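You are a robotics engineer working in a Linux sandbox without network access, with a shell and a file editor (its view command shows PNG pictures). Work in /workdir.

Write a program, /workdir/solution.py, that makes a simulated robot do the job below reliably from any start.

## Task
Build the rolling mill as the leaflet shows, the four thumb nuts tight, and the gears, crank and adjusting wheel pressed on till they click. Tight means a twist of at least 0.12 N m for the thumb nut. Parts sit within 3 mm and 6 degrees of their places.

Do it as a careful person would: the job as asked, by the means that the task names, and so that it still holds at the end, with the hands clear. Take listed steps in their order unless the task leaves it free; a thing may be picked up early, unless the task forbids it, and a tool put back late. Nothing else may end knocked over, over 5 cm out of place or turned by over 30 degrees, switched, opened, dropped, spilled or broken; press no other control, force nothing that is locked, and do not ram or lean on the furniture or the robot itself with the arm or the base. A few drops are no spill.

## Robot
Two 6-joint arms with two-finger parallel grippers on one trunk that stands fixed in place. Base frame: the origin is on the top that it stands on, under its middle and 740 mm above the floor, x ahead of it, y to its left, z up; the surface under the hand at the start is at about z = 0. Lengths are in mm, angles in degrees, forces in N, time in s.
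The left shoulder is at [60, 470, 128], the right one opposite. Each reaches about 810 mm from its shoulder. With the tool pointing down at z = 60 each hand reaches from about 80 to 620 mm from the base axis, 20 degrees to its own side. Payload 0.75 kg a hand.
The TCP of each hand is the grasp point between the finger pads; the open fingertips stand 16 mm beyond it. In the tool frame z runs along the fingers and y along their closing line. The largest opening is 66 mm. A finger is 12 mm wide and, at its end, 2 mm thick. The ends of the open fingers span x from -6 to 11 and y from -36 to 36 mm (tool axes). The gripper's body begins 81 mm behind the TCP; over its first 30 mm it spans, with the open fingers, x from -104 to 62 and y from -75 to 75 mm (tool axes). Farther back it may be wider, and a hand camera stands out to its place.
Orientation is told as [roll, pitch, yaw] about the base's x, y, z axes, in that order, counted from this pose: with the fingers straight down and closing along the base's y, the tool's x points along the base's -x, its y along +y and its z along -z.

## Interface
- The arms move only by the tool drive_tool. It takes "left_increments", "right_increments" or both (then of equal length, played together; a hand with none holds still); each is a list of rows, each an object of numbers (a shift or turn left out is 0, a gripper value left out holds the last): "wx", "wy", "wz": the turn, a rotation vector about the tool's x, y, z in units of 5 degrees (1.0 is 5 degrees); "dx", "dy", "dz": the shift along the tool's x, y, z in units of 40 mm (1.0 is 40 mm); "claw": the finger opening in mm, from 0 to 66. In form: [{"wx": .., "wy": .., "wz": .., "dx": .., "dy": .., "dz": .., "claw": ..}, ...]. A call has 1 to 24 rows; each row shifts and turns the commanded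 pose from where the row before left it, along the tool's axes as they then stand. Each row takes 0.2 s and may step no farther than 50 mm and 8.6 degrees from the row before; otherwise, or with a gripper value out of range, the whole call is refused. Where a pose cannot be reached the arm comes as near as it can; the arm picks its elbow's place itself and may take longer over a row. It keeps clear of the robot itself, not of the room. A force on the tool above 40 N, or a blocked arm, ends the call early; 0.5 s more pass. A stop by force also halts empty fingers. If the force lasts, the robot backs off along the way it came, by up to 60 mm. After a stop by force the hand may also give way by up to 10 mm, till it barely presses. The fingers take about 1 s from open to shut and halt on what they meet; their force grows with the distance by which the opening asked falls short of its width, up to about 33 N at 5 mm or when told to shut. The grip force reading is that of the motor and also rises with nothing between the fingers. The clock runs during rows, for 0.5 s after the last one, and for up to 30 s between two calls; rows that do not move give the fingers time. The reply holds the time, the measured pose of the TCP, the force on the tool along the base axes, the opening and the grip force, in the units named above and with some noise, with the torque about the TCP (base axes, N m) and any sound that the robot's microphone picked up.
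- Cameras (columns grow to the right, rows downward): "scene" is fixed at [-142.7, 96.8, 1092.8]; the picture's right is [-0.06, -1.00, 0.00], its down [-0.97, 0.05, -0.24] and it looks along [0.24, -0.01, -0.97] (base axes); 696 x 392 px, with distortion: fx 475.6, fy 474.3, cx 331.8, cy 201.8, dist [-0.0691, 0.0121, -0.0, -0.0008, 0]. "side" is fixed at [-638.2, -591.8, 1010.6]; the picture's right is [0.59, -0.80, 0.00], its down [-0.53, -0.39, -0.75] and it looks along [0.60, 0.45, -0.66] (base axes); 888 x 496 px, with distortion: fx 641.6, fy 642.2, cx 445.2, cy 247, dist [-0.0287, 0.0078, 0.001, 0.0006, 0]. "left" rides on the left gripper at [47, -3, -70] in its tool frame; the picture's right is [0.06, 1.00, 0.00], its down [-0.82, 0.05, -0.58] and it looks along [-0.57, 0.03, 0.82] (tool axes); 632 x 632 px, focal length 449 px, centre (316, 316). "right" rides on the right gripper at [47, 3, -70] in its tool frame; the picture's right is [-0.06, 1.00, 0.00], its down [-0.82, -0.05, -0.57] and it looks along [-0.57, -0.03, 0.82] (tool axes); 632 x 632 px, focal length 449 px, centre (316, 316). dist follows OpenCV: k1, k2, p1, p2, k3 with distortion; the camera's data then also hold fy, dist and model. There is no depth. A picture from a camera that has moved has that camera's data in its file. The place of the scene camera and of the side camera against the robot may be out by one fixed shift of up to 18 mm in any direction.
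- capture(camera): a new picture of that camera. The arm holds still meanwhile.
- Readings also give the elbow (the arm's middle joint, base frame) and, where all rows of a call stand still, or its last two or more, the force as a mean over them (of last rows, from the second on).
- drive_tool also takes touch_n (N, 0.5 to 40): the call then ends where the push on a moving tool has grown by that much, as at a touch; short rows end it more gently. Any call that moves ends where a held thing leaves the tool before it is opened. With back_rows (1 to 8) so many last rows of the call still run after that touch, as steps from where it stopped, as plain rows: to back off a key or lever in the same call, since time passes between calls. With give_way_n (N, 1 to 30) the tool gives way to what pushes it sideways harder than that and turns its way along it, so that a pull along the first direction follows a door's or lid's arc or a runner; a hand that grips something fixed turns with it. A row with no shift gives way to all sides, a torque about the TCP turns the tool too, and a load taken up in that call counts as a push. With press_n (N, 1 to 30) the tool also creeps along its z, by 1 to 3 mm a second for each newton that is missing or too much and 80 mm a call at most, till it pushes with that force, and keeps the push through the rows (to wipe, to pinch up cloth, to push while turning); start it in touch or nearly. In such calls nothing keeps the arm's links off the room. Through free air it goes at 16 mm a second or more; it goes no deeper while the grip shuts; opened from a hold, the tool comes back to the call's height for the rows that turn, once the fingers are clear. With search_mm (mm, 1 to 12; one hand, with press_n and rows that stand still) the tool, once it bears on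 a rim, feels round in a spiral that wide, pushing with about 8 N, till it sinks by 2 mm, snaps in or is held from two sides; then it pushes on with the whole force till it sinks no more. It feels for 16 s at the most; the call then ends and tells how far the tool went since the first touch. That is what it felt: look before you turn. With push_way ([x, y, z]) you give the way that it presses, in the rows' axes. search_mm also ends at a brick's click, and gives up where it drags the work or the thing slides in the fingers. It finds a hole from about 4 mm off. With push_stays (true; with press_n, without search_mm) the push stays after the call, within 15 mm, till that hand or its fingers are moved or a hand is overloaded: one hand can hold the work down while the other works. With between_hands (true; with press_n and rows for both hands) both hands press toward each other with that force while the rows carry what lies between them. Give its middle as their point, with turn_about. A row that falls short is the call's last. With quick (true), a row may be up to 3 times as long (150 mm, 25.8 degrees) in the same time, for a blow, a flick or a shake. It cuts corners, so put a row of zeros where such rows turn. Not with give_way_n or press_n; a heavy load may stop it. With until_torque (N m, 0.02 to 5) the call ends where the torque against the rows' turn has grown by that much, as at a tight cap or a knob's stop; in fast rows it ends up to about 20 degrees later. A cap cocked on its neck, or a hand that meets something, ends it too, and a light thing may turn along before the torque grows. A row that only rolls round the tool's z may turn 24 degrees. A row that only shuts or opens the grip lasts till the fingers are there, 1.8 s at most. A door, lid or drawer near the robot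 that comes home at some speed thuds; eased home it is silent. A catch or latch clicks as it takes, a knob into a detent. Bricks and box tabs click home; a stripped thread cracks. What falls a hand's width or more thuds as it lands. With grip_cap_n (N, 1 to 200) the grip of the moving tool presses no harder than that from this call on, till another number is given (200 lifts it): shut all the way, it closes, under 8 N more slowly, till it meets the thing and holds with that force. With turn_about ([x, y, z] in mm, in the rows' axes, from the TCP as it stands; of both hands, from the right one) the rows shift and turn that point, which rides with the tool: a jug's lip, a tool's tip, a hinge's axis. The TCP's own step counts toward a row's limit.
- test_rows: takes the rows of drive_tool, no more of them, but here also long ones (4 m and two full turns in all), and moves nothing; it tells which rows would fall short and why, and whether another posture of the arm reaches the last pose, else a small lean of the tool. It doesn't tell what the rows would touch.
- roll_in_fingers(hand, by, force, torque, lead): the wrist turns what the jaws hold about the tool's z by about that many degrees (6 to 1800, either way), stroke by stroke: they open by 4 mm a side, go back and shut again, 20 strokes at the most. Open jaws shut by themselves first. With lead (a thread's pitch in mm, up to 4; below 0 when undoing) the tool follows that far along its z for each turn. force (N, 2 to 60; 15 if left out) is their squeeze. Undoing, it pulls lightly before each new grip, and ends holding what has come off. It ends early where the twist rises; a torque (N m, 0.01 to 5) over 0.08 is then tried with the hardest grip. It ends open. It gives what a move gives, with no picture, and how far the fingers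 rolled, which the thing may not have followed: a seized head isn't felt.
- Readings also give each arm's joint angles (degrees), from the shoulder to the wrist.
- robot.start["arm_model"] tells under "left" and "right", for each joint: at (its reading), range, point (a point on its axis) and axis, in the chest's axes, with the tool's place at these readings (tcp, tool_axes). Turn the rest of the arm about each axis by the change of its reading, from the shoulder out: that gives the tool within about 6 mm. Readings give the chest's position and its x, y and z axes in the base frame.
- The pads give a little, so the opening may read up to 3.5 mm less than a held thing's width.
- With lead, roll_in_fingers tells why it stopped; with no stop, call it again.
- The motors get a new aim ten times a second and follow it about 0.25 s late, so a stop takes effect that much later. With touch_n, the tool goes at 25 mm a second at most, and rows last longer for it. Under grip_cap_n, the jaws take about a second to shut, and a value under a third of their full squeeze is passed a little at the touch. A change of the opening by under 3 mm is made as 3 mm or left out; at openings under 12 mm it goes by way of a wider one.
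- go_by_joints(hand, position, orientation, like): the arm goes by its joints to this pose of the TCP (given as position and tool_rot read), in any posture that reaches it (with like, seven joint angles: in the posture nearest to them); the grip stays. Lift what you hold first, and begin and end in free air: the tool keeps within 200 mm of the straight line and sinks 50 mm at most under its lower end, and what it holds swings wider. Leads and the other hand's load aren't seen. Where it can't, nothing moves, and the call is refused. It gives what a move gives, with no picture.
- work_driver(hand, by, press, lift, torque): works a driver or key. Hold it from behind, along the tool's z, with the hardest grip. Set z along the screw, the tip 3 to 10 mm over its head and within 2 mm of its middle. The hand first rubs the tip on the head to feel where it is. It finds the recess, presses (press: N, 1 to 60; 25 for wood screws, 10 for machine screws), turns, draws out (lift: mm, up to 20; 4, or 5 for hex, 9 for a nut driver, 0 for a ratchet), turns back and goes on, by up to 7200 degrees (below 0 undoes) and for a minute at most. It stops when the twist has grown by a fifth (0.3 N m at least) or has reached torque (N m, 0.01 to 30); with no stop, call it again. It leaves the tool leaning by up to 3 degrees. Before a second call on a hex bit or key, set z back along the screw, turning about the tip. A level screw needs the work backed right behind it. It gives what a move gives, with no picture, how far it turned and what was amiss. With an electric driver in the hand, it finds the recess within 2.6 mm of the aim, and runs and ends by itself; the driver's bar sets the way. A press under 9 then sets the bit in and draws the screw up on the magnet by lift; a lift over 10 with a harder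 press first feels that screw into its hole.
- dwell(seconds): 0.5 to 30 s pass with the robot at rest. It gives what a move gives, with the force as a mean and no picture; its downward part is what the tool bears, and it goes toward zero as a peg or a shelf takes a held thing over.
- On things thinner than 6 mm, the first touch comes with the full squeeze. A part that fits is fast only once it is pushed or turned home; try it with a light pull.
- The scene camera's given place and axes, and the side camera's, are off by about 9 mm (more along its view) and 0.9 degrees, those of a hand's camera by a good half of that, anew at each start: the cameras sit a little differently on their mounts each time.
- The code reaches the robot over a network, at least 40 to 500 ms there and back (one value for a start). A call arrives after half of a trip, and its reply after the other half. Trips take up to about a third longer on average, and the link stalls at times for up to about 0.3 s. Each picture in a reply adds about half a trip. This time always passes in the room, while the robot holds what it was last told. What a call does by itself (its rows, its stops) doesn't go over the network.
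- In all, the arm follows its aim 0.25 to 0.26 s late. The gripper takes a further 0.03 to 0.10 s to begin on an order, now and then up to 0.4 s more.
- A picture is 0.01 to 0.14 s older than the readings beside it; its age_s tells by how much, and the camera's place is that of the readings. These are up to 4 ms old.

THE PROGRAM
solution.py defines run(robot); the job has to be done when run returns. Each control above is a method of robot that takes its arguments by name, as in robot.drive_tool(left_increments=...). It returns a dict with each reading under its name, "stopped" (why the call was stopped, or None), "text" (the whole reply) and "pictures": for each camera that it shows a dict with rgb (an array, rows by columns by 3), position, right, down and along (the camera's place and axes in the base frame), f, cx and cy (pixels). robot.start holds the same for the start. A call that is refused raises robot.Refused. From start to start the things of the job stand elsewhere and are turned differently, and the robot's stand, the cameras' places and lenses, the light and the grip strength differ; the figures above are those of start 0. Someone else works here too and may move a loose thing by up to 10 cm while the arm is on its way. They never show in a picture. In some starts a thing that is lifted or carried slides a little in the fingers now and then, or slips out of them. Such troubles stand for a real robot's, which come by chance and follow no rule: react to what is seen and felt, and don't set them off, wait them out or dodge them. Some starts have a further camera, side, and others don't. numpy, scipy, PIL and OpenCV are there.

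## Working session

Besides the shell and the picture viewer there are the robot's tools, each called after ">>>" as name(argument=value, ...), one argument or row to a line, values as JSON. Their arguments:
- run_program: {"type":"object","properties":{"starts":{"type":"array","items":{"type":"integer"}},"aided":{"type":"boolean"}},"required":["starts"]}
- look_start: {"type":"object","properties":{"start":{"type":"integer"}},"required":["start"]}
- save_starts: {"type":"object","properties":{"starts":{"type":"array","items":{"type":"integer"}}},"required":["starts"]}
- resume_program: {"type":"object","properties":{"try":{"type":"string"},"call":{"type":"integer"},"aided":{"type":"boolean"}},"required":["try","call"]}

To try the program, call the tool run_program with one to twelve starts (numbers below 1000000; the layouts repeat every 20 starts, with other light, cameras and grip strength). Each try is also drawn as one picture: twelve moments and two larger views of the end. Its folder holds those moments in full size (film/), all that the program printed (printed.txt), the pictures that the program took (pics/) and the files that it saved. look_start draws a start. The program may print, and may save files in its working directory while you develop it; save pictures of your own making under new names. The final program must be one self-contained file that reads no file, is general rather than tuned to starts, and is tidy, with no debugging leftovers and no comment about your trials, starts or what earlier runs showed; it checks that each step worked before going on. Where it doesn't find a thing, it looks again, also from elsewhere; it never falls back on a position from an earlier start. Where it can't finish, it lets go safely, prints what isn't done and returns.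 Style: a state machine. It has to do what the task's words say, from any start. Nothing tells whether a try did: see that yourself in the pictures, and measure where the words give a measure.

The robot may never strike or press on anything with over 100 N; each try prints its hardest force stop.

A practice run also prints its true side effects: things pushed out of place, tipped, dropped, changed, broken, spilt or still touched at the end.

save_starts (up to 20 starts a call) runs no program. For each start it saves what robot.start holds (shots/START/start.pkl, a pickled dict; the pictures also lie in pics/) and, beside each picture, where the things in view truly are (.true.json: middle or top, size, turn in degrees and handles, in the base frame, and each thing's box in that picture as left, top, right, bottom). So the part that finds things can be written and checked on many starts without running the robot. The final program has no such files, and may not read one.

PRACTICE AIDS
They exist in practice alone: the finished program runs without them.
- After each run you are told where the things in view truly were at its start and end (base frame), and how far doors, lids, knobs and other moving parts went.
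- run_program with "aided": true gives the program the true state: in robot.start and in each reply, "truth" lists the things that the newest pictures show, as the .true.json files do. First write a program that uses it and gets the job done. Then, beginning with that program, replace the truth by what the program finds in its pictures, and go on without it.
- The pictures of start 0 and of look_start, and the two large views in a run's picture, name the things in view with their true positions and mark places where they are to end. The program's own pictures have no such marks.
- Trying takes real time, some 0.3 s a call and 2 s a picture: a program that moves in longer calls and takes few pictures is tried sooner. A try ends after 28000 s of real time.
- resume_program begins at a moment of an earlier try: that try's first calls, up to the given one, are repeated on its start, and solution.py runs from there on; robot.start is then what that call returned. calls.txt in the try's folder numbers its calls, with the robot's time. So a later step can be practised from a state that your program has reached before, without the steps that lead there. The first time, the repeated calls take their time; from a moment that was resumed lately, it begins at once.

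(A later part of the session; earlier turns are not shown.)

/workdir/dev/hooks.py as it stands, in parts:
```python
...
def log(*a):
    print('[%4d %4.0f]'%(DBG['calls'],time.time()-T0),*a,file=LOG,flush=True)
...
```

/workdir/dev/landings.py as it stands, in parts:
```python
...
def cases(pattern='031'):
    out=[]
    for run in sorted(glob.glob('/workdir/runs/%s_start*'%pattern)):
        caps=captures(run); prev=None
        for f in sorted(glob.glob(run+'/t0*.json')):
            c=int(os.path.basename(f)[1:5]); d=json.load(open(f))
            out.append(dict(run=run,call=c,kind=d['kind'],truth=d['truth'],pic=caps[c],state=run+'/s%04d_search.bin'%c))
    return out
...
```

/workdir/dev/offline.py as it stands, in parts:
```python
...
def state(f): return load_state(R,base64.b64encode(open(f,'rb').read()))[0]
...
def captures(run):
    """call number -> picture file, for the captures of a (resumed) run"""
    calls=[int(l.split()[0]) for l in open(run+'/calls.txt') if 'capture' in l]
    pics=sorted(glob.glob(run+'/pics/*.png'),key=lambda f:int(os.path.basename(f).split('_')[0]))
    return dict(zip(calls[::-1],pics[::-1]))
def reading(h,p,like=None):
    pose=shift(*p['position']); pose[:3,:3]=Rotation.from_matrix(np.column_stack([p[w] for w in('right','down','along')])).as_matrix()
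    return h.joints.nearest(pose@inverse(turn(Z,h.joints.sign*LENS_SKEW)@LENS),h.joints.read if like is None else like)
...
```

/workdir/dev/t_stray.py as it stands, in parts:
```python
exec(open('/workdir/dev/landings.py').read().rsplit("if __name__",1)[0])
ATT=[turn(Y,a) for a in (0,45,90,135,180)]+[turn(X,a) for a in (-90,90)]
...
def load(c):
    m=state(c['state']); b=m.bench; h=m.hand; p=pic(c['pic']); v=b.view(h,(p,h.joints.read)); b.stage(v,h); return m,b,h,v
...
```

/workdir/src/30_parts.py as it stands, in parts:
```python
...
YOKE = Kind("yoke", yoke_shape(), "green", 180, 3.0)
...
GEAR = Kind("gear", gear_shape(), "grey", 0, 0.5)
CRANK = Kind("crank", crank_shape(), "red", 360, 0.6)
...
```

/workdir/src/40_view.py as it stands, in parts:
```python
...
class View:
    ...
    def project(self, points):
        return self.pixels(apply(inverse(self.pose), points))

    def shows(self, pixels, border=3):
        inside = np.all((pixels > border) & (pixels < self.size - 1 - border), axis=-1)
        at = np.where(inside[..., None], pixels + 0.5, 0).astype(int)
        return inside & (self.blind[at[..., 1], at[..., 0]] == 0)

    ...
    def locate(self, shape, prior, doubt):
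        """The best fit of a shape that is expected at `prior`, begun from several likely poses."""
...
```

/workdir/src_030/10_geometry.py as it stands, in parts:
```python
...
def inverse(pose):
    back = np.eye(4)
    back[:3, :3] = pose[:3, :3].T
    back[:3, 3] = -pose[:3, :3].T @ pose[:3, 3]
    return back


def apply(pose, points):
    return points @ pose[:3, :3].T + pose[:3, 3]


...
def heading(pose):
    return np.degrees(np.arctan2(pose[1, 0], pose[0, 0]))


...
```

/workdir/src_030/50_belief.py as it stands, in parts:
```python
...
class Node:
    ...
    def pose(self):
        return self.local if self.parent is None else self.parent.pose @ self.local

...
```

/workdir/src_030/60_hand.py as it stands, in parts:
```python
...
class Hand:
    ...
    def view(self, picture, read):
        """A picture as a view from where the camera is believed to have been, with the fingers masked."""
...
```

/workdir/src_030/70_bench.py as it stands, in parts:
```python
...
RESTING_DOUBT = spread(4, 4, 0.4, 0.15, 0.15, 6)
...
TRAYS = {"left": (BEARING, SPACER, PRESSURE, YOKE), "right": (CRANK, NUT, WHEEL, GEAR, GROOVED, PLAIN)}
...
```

```bash
cd /workdir; cat > /tmp/v.py <<'E'
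exec(open('/workdir/dev/t_stray.py').read().rsplit('if __name__',1)[0])
rows=[]
for s in ('61','69','64'):
    run='/workdir/runs/031_start'+s; caps=captures(run); m=state(sorted(glob.glob(run+'/s*_search.bin'))[0]); b=m.bench
    first=int(os.path.basename(sorted(glob.glob(run+'/s*_search.bin'))[0])[1:5])
    print(s,first,[(t.kind.name[:5],t.pose[:2,3].round(),round(heading(t.pose),1)) for t in b.things])
    ims=[]
    for side,kind in (('left',YOKE),('right',CRANK)):
        h=b.hands[side]; ref=[t for t in b.things if t.kind is kind][0].pose
        print(side,[(t.kind.name[:5],(inverse(ref)@t.pose)[:2,3].round(1)) for t in b.things if t.kind in TRAYS[side]])
        acc=np.zeros((900,640,3)); wt=np.zeros((900,640,1))
        gx,gy=np.meshgrid(np.arange(640)/2-(160 if side=='left' else 100),np.arange(900)/2-(300 if side=='left' else 150))
        P=apply(ref,np.dstack([gx,gy,0*gx+6.5]))
        for c,f in caps.items():
            if side in f and c<=first+25:
                p=pic(f); v=h.view(p,reading(h,p)); u=v.project(P); ok=v.shows(u)[...,None]*(np.linalg.norm(P-v.pose[:3,3],axis=2)[...,None]/200)**-8*(v.pose[2,3]>200)
                acc+=ok*cv2.remap(v.rgb,u.astype(np.float32),None,cv2.INTER_LINEAR); wt+=ok
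        im=(255*(acc/(wt+1e-9)/255)**.7).astype(np.uint8)[...,::-1].copy()
        for x in range(0,640,40): cv2.putText(im,str(int(gx[0,x])),(x,12),0,.33,(0,255,255),1); im[:,x][::6]=255
        for y in range(20,900,40): cv2.putText(im,str(int(gy[y,0])),(0,y),0,.33,(0,255,255),1); im[y][::6]=255
        ims.append(im)
    rows.append(np.vstack(ims))
cv2.imwrite('/tmp/a.png',np.hstack(rows))
E
python3 /tmp/v.py
```

```text
61 52 [('frame', array([203.,  16.]), np.float64(-117.2)), ('thumb', array([  35., -307.]), np.float64(-114.1)), ('thumb', array([  34., -255.]), np.float64(-114.1)), ('crank', array([  88., -168.]), np.float64(-89.3)), ('thumb', array([  34., -203.]), np.float64(-114.3)), ('gear', array([ 150., -153.]), np.float64(-114.1)), ('gear', array([ 151., -219.]), np.float64(-113.9)), ('thumb', array([  35., -150.]), np.float64(-114.1)), ('plain', array([ 218., -216.]), np.float64(-89.4)), ('groov', array([ 283., -215.]), np.float64(-89.5)), ('adjus', array([ 148., -291.]), np.float64(-107.4)), ('yoke', array([226., 256.]), np.float64(-81.5)), ('press', array([153., 193.]), np.float64(-81.2)), ('space', array([146., 244.]), np.float64(-81.4)), ('space', array([ 62., 232.]), np.float64(-81.5)), ('press', array([ 69., 180.]), np.float64(-82.1)), ('botto', array([138., 296.]), np.float64(-81.5))]
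left [('yoke', array([0., 0.])), ('press', array([ 52. , -81.1])), ('space', array([ -0.1, -81.1])), ('space', array([   0., -166.])), ('press', array([  52.5, -166.1])), ('botto', array([-52.1, -81.2]))]
right [('thumb', array([137.8, -55. ])), ('thumb', array([ 86.3, -54.7])), ('crank', array([0., 0.])), ('thumb', array([ 34. , -54.2])), ('gear', array([-14.2,  62.3])), ('gear', array([51.5, 62.5])), ('thumb', array([-18.5, -52.9])), ('plain', array([ 49.7, 129.9])), ('groov', array([ 49.6, 194.4])), ('adjus', array([123.2,  58.8]))]
69 48 [('frame', array([182.,  47.]), np.float64(-114.3)), ('thumb', array([   7., -300.]), np.float64(-113.9)), ('thumb', array([  15., -249.]), np.float64(-113.9)), ('crank', array([  80., -172.]), np.float64(-99.0)), ('thumb', array([  22., -198.]), np.float64(-114.1)), ('thumb', array([  30., -146.]), np.float64(-113.9)), ('adjus', array([ 119., -303.]), np.float64(-116.7)), ('gear', array([ 143., -168.]), np.float64(-114.0)), ('gear', array([ 133., -233.]), np.float64(-114.1)), ('plain', array([ 199., -241.]), np.float64(-98.5)), ('groov', array([ 264., -251.]), np.float64(-98.7)), ('space', array([ 55., 242.]), np.float64(-89.8)), ('yoke', array([220., 243.]), np.float64(-89.8)), ('botto', array([ 54., 294.]), np.float64(-89.9)), ('space', array([139., 243.]), np.float64(-89.9)), ('botto', array([139., 295.]), np.float64(-89.8)), ('press', array([ 54., 191.]), np.float64(-89.9))]
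left [('space', array([   0.7, -165.2])), ('yoke', array([0., 0.])), ('botto', array([ -51.8, -165.8])), ('space', array([ -0.1, -81. ])), ('botto', array([-52.5, -81. ])), ('press', array([  51.9, -166.1]))]
right [('thumb', array([137.5, -51.9])), ('thumb', array([ 86.2, -52.6])), ('crank', array([0., 0.])), ('thumb', array([ 34.5, -53.4])), ('thumb', array([-17.6, -53.8])), ('adjus', array([123.3,  58.5])), ('gear', array([-14.3,  61.7])), ('gear', array([51.4, 62. ])), ('plain', array([ 49. , 128.5])), ('groov', array([ 48.9, 193.7]))]
64 56 [('frame', array([141.,  19.]), np.float64(-71.3)), ('crank', array([  90., -166.]), np.float64(-88.5)), ('thumb', array([  40., -305.]), np.float64(-114.2)), ('thumb', array([  38., -253.]), np.float64(-114.1)), ('gear', array([ 153., -216.]), np.float64(-113.9)), ('thumb', array([  36., -202.]), np.float64(-113.9)), ('thumb', array([  34., -150.]), np.float64(-114.0)), ('gear', array([ 151., -150.]), np.float64(-114.0)), ('adjus', array([ 151., -288.]), np.float64(-106.3)), ('groov', array([ 284., -210.]), np.float64(-88.2)), ('plain', array([ 219., -212.]), np.float64(-88.5)), ('space', array([192., 229.]), np.float64(-88.7)), ('space', array([107., 227.]), np.float64(-88.7)), ('press', array([106., 173.]), np.float64(-92.3)), ('yoke', array([273., 231.]), np.float64(-88.7)), ('press', array([193., 177.]), np.float64(-88.5)), ('botto', array([191., 281.]), np.float64(-88.6))]
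left [('space', array([  0.2, -81.4])), ('space', array([   0.4, -166.1])), ('press', array([  54. , -167.8])), ('yoke', array([0., 0.])), ('press', array([ 52.2, -81. ])), ('botto', array([-51.9, -81. ]))]
right [('crank', array([0., 0.])), ('thumb', array([137.7, -53.2])), ('thumb', array([ 86.1, -53.7])), ('gear', array([51.6, 61.8])), ('thumb', array([ 34.2, -54.3])), ('thumb', array([-17.9, -54.7])), ('gear', array([-14.7,  61.5])), ('adjus', array([123.4,  58.1])), ('groov', array([ 49. , 193.6])), ('plain', array([ 49.3, 128.3]))]
```

View /tmp/a.png

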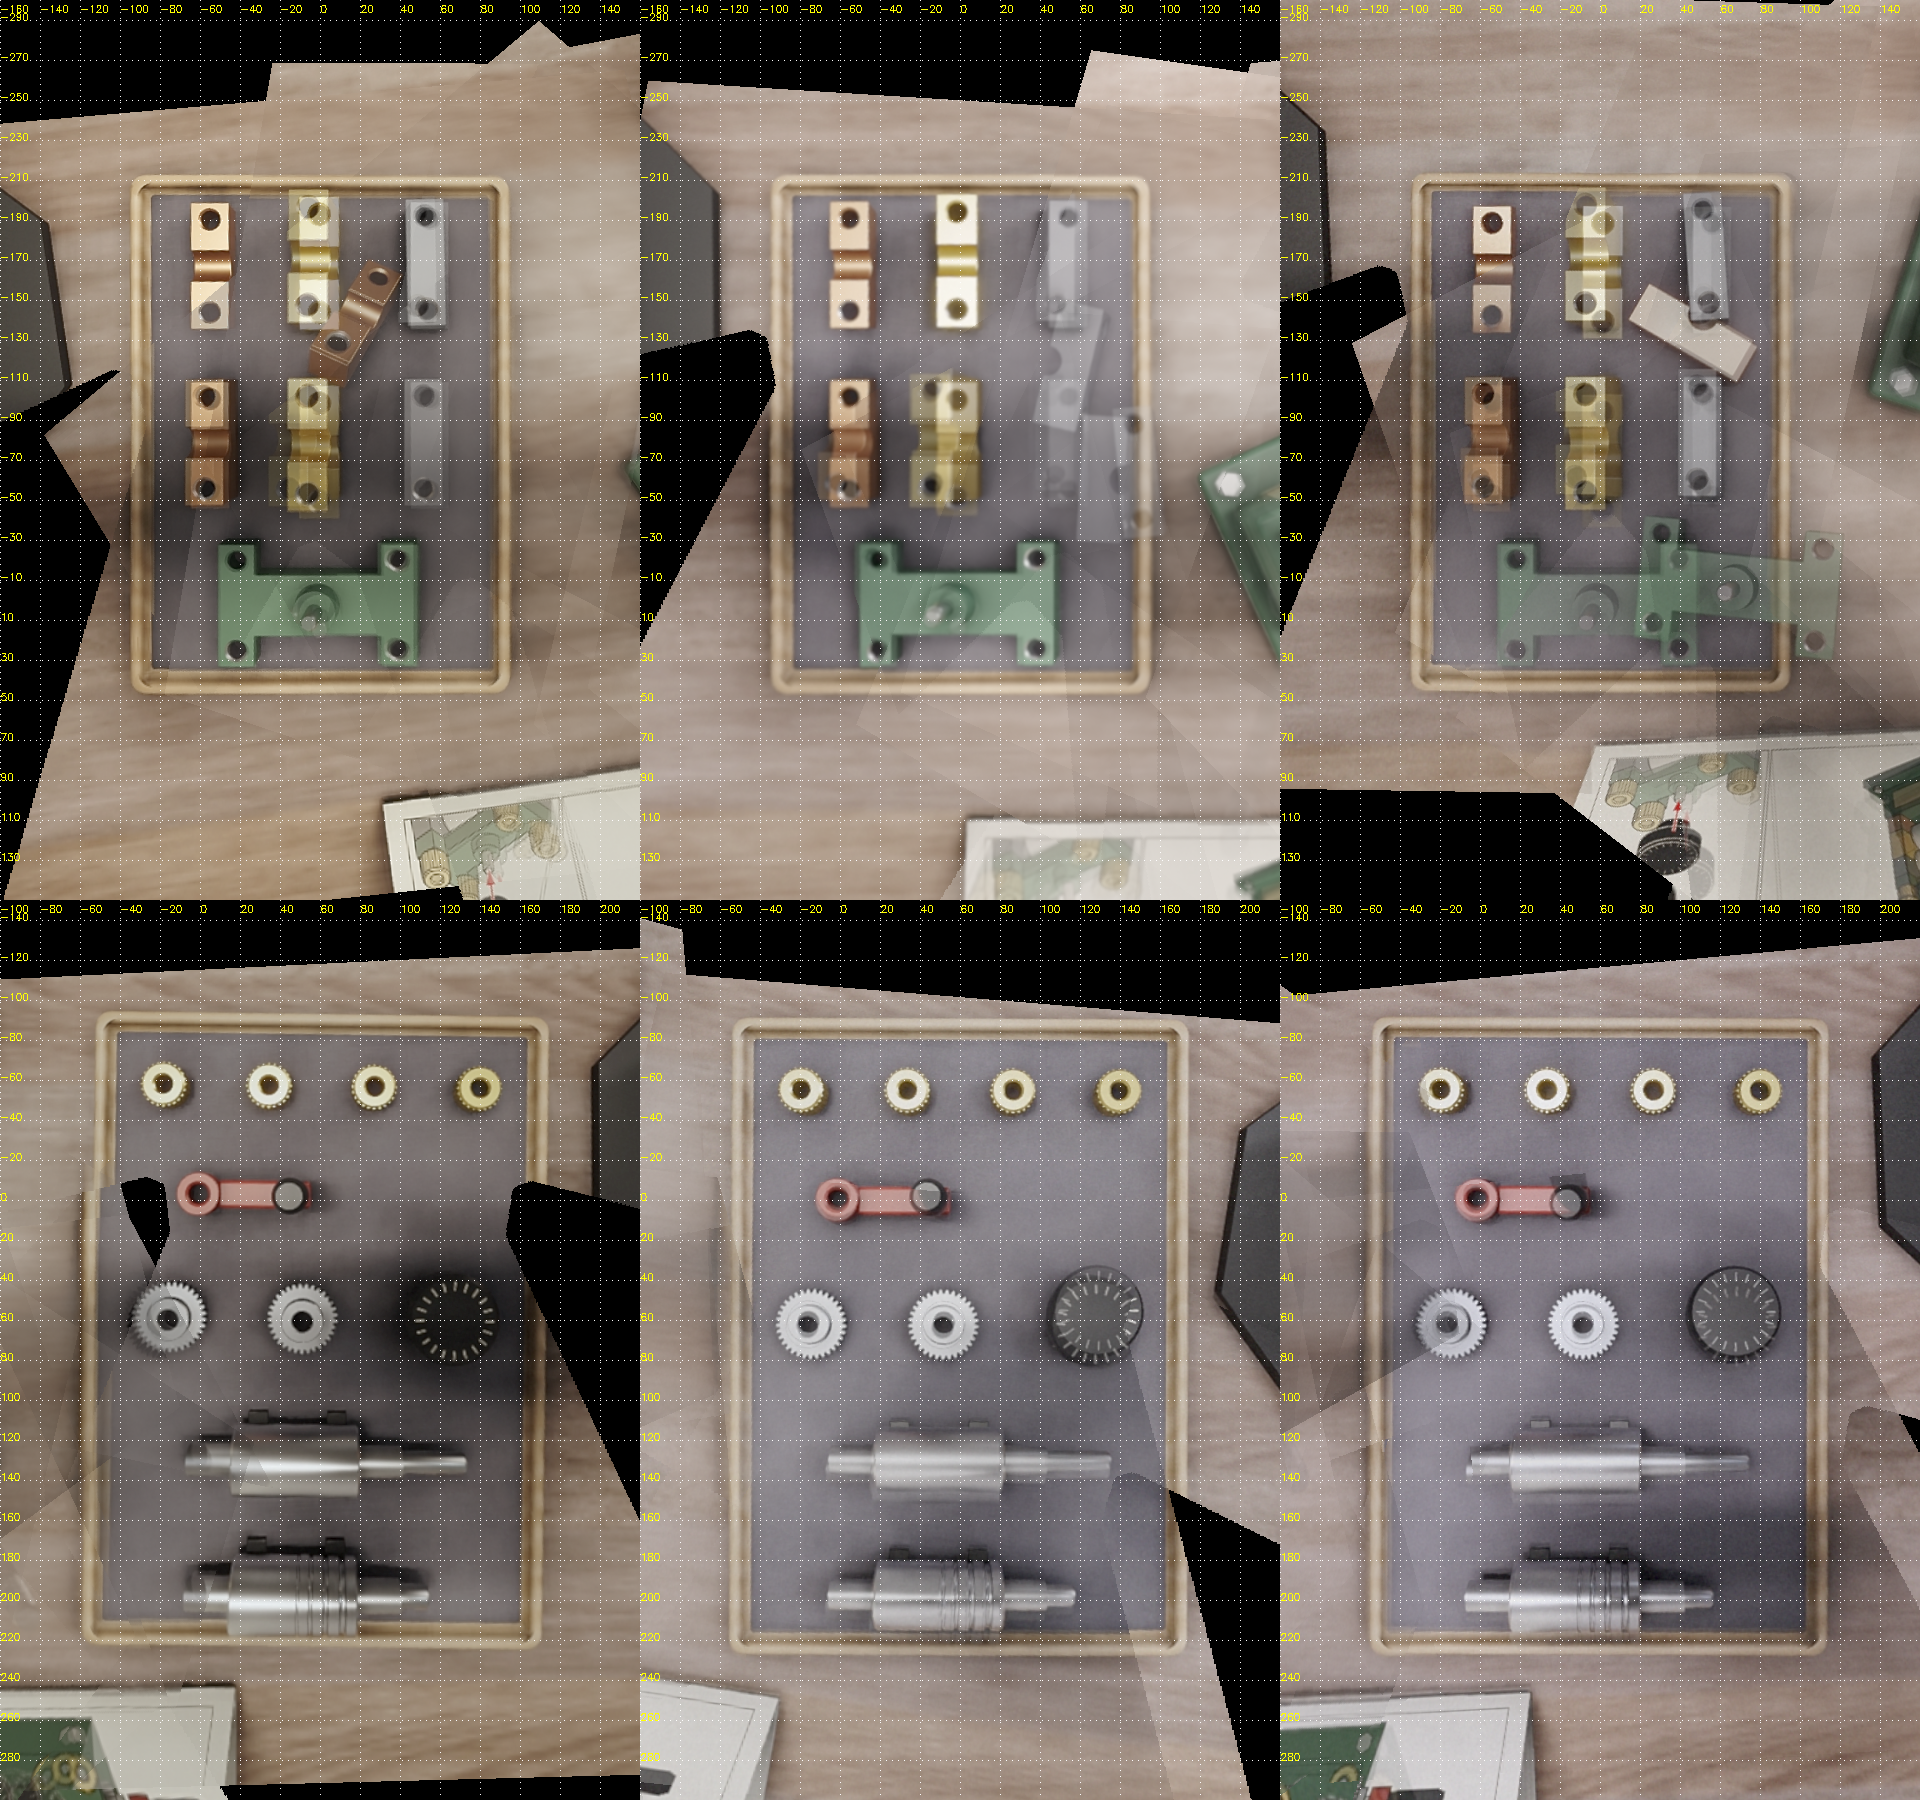

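```bash
cd /workdir; cat > /tmp/v.py <<'E'
exec(open('/workdir/dev/t_stray.py').read().rsplit('if __name__',1)[0])
c=[c for c in cases() if (c['run'][-2:],c['call'])==('61',186)][0]
run=c['run']; caps=captures(run)
for l in open(run+'/log.txt'):
    if 'sight r gear True' in l and float(l.split()[-7 if 0 else 6] if 0 else 0)==0: pass
m=state(sorted(glob.glob(run+'/s*_carry.bin'))[6]); print(m.part.kind.name, sorted(glob.glob(run+'/s*_reach.bin')))
m,b,h,v=load([c for c in cases() if (c['run'][-2:],c['call'])==('61',167)][0])
g=[t for t in b.things if t.kind is GEAR][0]; f=v.locate(GEAR.shape,g.pose,RESTING_DOUBT)
a=np.linspace(0,2*np.pi,512,endpoint=False)
for r in np.arange(14,19,.5):
    u=v.project(apply(f.pose,np.c_[r*np.cos(a),r*np.sin(a),8+0*a])); s=cv2.remap(v.rgb.mean(2).astype(np.float32),u[None].astype(np.float32),None,cv2.INTER_LINEAR)[0]
    F=np.abs(np.fft.rfft(s)); print(r,F[20:50].argmax()+20,round(F[20:50].max()/256),round(s.mean()))
E
python3 /tmp/v.py
```

```text
Traceback (most recent call last):
  File "/tmp/v.py", line 6, in <module>
    m=state(sorted(glob.glob(run+'/s*_carry.bin'))[6]); print(m.part.kind.name, sorted(glob.glob(run+'/s*_reach.bin')))
            ~~~~~~~~~~~~~~~~~~~~~~~~~~~~~~~~~~~~~~^^^
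IndexError: list index out of range
```

```bash
cd /workdir; wc -l src/*; ls dev; ls runs | tail -30
```

```text
   18 src/00_head.py
   74 src/10_geometry.py
  153 src/20_shape.py
  167 src/30_parts.py
  215 src/40_view.py
   81 src/50_belief.py
   74 src/55_joints.py
  266 src/60_hand.py
  269 src/70_bench.py
   71 src/80_steps.py
  436 src/90_machine.py
 1824 total
armplot.py
base.py
build.py
dplot.py
ed.py
feeds.py
geo0.py
geo1.py
hooks.py
kin.py
landings.py
lib0.py
lib1.py
mock.py
mont.py
offline.py
raw.py
replay.py
sagfit.py
sfm.py
show.py
slides.py
t_stray.py
tight.py
votes.py
x_collect.py
x_drop.py
x_fric.py
x_play.py
x_run.py
x_screw.py
x_skip.py
x_survey.py
zoom.py
028_start46
028_start47
028_start50
028_start51
028_start53
028_start55
028_start56
028_start58
028_start59
029_start28
030_start60
030_start61
030_start63
030_start64
030_start66
030_start68
030_start69
030_start72
030_start74
030_start75
030_start77
030_start78
031_start61
031_start64
031_start66
031_start69
031_start72
031_start75
031_start77
031_start78
```

```bash
cd /workdir; cat src/00_head* src/10_geometry* src/20_shape*
```

```text
"""Builds the rolling mill of the leaflet with two soft-jointed arms.

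Every thing is found by fitting its edges in the hand cameras' pictures.  One Kalman filter holds
the things' poses together with the errors of the arms and cameras, so each part is aimed at its
place as the hand that holds it sees both.  A state machine takes the leaflet's steps in order and
checks each before the next.  Lengths are in mm, angles in degrees, forces in N.
"""

import contextlib
import dataclasses
import functools
import itertools

import cv2
import numpy as np
from scipy.spatial.transform import Rotation


# ---------------------------------------------------------------- geometry

X, Y, Z = np.eye(3)


def unit(v):
    return v / np.maximum(np.linalg.norm(v, axis=-1, keepdims=True), 1e-9)


def turn(axis, degrees):
    """A 4 x 4 turn about an axis through the origin."""
    pose = np.eye(4)
    pose[:3, :3] = cv2.Rodrigues(np.asarray(axis, float) * np.radians(degrees))[0]
    return pose


def shift(x=0.0, y=0.0, z=0.0):
    pose = np.eye(4)
    pose[:3, 3] = x, y, z
    return pose


def inverse(pose):
    back = np.eye(4)
    back[:3, :3] = pose[:3, :3].T
    back[:3, 3] = -pose[:3, :3].T @ pose[:3, 3]
    return back


def apply(pose, points):
    return points @ pose[:3, :3].T + pose[:3, 3]


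def from_twist(twist):
    """The pose for six numbers: a shift in mm and a rotation vector in degrees."""
    return shift(*twist[:3]) @ turn(twist[3:], 1.0)


def to_twist(pose):
    return np.r_[pose[:3, 3], Rotation.from_matrix(pose[:3, :3]).as_rotvec(degrees=True)]


def apart(a, b):
    """Distance and angle between two poses."""
    twist = to_twist(inverse(a) @ b)
    return np.linalg.norm(twist[:3]), np.linalg.norm(twist[3:])


def between(a, b, share):
    return a @ from_twist(share * to_twist(inverse(a) @ b))


def heading(pose):
    return np.degrees(np.arctan2(pose[1, 0], pose[0, 0]))


def wrapped(degrees, period=360.0):
    return (degrees + period / 2) % period - period / 2


def spread(*sigmas):
    return np.diag(np.square(np.array(sigmas, float)))


def carried(pose):
    """Takes a small twist in the axes of `pose` to the same motion in its parent's axes."""
    rot = pose[:3, :3]
    return np.block([[rot, np.radians(np.cross(pose[:3, 3], rot.T).T)], [np.zeros((3, 3)), rot]])


def raised(pose, height):
    return shift(z=height) @ pose


# ---------------------------------------------------------------- shapes

class Shape:
    """A thing as the camera finds it: points along its edges, and solids that hide what lies behind."""

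    def __init__(self, spacing=1.5):
        self.spacing = spacing
        self.runs = []
        self.boxes = []
        self.rods = []

    def count(self, length):
        return max(2, int(length / self.spacing))

    def add(self, points, along, outward=(0, 0, 0), radius=0.0, side=0, weight=1.0, bright=0):
        """`bright` is 1 where the edge's left, seen from outside, is the brighter side, and -1 for its right."""
        n = len(points)
        self.runs.append(np.column_stack([
            points, np.broadcast_to(along, (n, 3)), np.broadcast_to(outward, (n, 3)),
            np.tile([radius, side, weight, len(self.runs), bright], (n, 1))]))

    def line(self, a, b, **kind):
        a, b = np.array(a, float), np.array(b, float)
        n = self.count(np.linalg.norm(b - a))
        self.add(a + np.outer((np.arange(n) + 0.5) / n, b - a), unit(b - a), **kind)

    def loop(self, corners, **kind):
        for a, b in zip(corners, corners[1:] + corners[:1]):
            self.line(a, b, **kind)

    def ring(self, axis, centre, radius, arc=(0, 360), **kind):
        u, v = np.eye(3)[(axis + 1) % 3], np.eye(3)[(axis + 2) % 3]
        pieces = max(1, round((arc[1] - arc[0]) / 90))
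        ends = np.radians(np.linspace(*arc, pieces + 1))
        for first, last in zip(ends, ends[1:]):
            n = self.count(1.3 * radius * (last - first)) + 1
            angle = (first + (last - first) * (np.arange(n) + 0.5) / n)[:, None]
            self.add(centre + radius * (np.cos(angle) * u + np.sin(angle) * v),
                     np.cos(angle) * v - np.sin(angle) * u, **kind)

    def bore(self, centre, radius, face, weight):
        """The dark mouth of a hole along z, in the upper (1) or the lower (-1) face."""
        self.ring(2, centre, radius, outward=face * Z, bright=-face, weight=weight)

    def solid(self, low, high, inset=0.3):
        self.boxes.append((np.array(low, float) + inset, np.array(high, float) - inset))

    def box(self, low, high, rounding=0.0, foot=0.5, weight=1.0):
        """A block with its twelve edges; `foot` weighs those that it stands on."""
        self.solid(low, high, 0.3 + 0.35 * rounding)
        core = np.array([np.add(low, rounding), np.subtract(high, rounding)])
        for axis, first, second in itertools.product(range(3), (0, 1), (0, 1)):
            ends, outward = core.copy(), np.zeros(3)
            for other, end in (((axis + 1) % 3, first), ((axis + 2) % 3, second)):
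                ends[:, other] = core[end, other]
                outward[other] = 2 * end - 1
            share = foot if outward[2] < 0 else 1.0
            if share:
                self.line(*ends, outward=unit(outward), radius=rounding, weight=weight * share)

    def rod(self, axis, start, length, radius, rims=(1.0, 1.0), weight=1.0):
        """A cylinder with its two flanks and, as `rims` weighs them, its two rims."""
        start = np.array(start, float)
        end = start + length * np.eye(3)[axis]
        self.rods.append((axis, start, length, radius))
        for side in (-1, 1) if weight else ():
            self.line(start, end, radius=radius, side=side, weight=weight)
        for centre, share in zip((start, end), rims):
            if share:
                self.ring(axis, centre, radius, weight=share)

    def table(self):
        return np.vstack(self.runs)

    def core(self):
        """A few points spread through the thing's body."""
        edges = self.table[::len(self.table) // 60, :3]
        points = np.vstack([edges.mean(axis=0) + share * (edges - edges.mean(axis=0)) for share in (0.8, 0.45)])
        points = points[self.distance(points) < 0]
        return points[::len(points) // 20]

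    def mouths(self):
        """The way from each edge point of a hole out to the surface."""
        return np.abs(self.table[:, 13:14]) * self.table[:, 6:9]

    def middle(self):
        return self.core.mean(axis=0)

    def radius(self):
        return np.max(np.linalg.norm(self.table[:, :3] - self.middle, axis=1) + self.table[:, 9]) + 2

    def lowest(self, pose):
        """The height of the thing's lowest point."""
        points, along, radius = self.table[:, 0:3], self.table[:, 3:6], self.table[:, 9]
        return np.min(apply(pose, points)[:, 2] - radius * np.linalg.norm(np.cross(along, pose[2, :3]), axis=1))

    def grounded(self, pose):
        """A pose turned as this one, but with the thing lying on the origin."""
        return shift(*-apply(pose, self.middle)[:2], -self.lowest(pose)) @ pose

    def outline(self, eye):
        """The edge points that `eye` could see: points, directions, and their rows of the table."""
        points, along, outward = self.table[:, 0:3], self.table[:, 3:6], self.table[:, 6:9]
        radius, side = self.table[:, 9:10], self.table[:, 10:11]
        sight = eye - points
        sight -= along * np.sum(sight * along, axis=1, keepdims=True)
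        sine = np.minimum(radius / np.maximum(np.linalg.norm(sight, axis=1, keepdims=True), 1e-6), 1)
        sight = unit(sight)
        across = np.cross(along, sight)
        lean = np.sum(across * outward, axis=1, keepdims=True)
        across = across * np.where(side, side, np.sign(lean)) * np.sqrt(1 - sine ** 2) + sight * sine
        grazed = (side != 0) | (np.abs(lean) > 0.707)
        points = points + radius * np.where(grazed, across, outward)
        rows = np.flatnonzero(grazed[:, 0] | (np.sum(sight * outward, axis=1) >= 0))
        rows = rows[~self.hides(points[rows] + self.mouths[rows], eye)]
        return points[rows], along[rows], rows

    def hides(self, points, eye):
        """Which of the points this thing's solids keep from `eye`."""
        way = eye - points + 1e-7
        first = 0.5 / np.linalg.norm(way, axis=1)
        hidden = np.zeros(len(points), bool)
        for low, high in self.boxes:
            a, b = (low - points) / way, (high - points) / way
            hidden |= np.maximum(np.minimum(a, b).max(1), first) < np.minimum(np.maximum(a, b).min(1), 1)
        for axis, start, length, radius in self.rods:
            others = [(axis + 1) % 3, (axis + 2) % 3]
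            offset, flat = (points - start)[:, others], way[:, others]
            square = np.sum(flat ** 2, axis=1)
            middle = -np.sum(offset * flat, axis=1) / square
            depth = middle ** 2 - (np.sum(offset ** 2, axis=1) - (radius - 0.25) ** 2) / square
            half = np.sqrt(np.maximum(depth, 0))
            a = (start[axis] + 0.25 - points[:, axis]) / way[:, axis]
            b = a + (length - 0.5) / way[:, axis]
            hidden |= (np.maximum.reduce([middle - half, np.minimum(a, b), first])
                       < np.minimum(np.minimum(middle + half, np.maximum(a, b)), 1))
        return hidden

    def distance(self, points):
        """How far the points lie from this thing's solids."""
        gaps = [np.maximum(low - points, points - high) for low, high in self.boxes]
        for axis, start, length, radius in self.rods:
            offset = np.roll(points - start, -axis, axis=-1)
            gaps.append(np.stack([np.abs(offset[..., 0] - length / 2) - length / 2,
                                  np.hypot(offset[..., 1], offset[..., 2]) - radius], axis=-1))
        return np.min([np.linalg.norm(np.maximum(gap, 0), axis=-1) + np.minimum(gap.max(axis=-1), 0) for gap in gaps], axis=0)
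```

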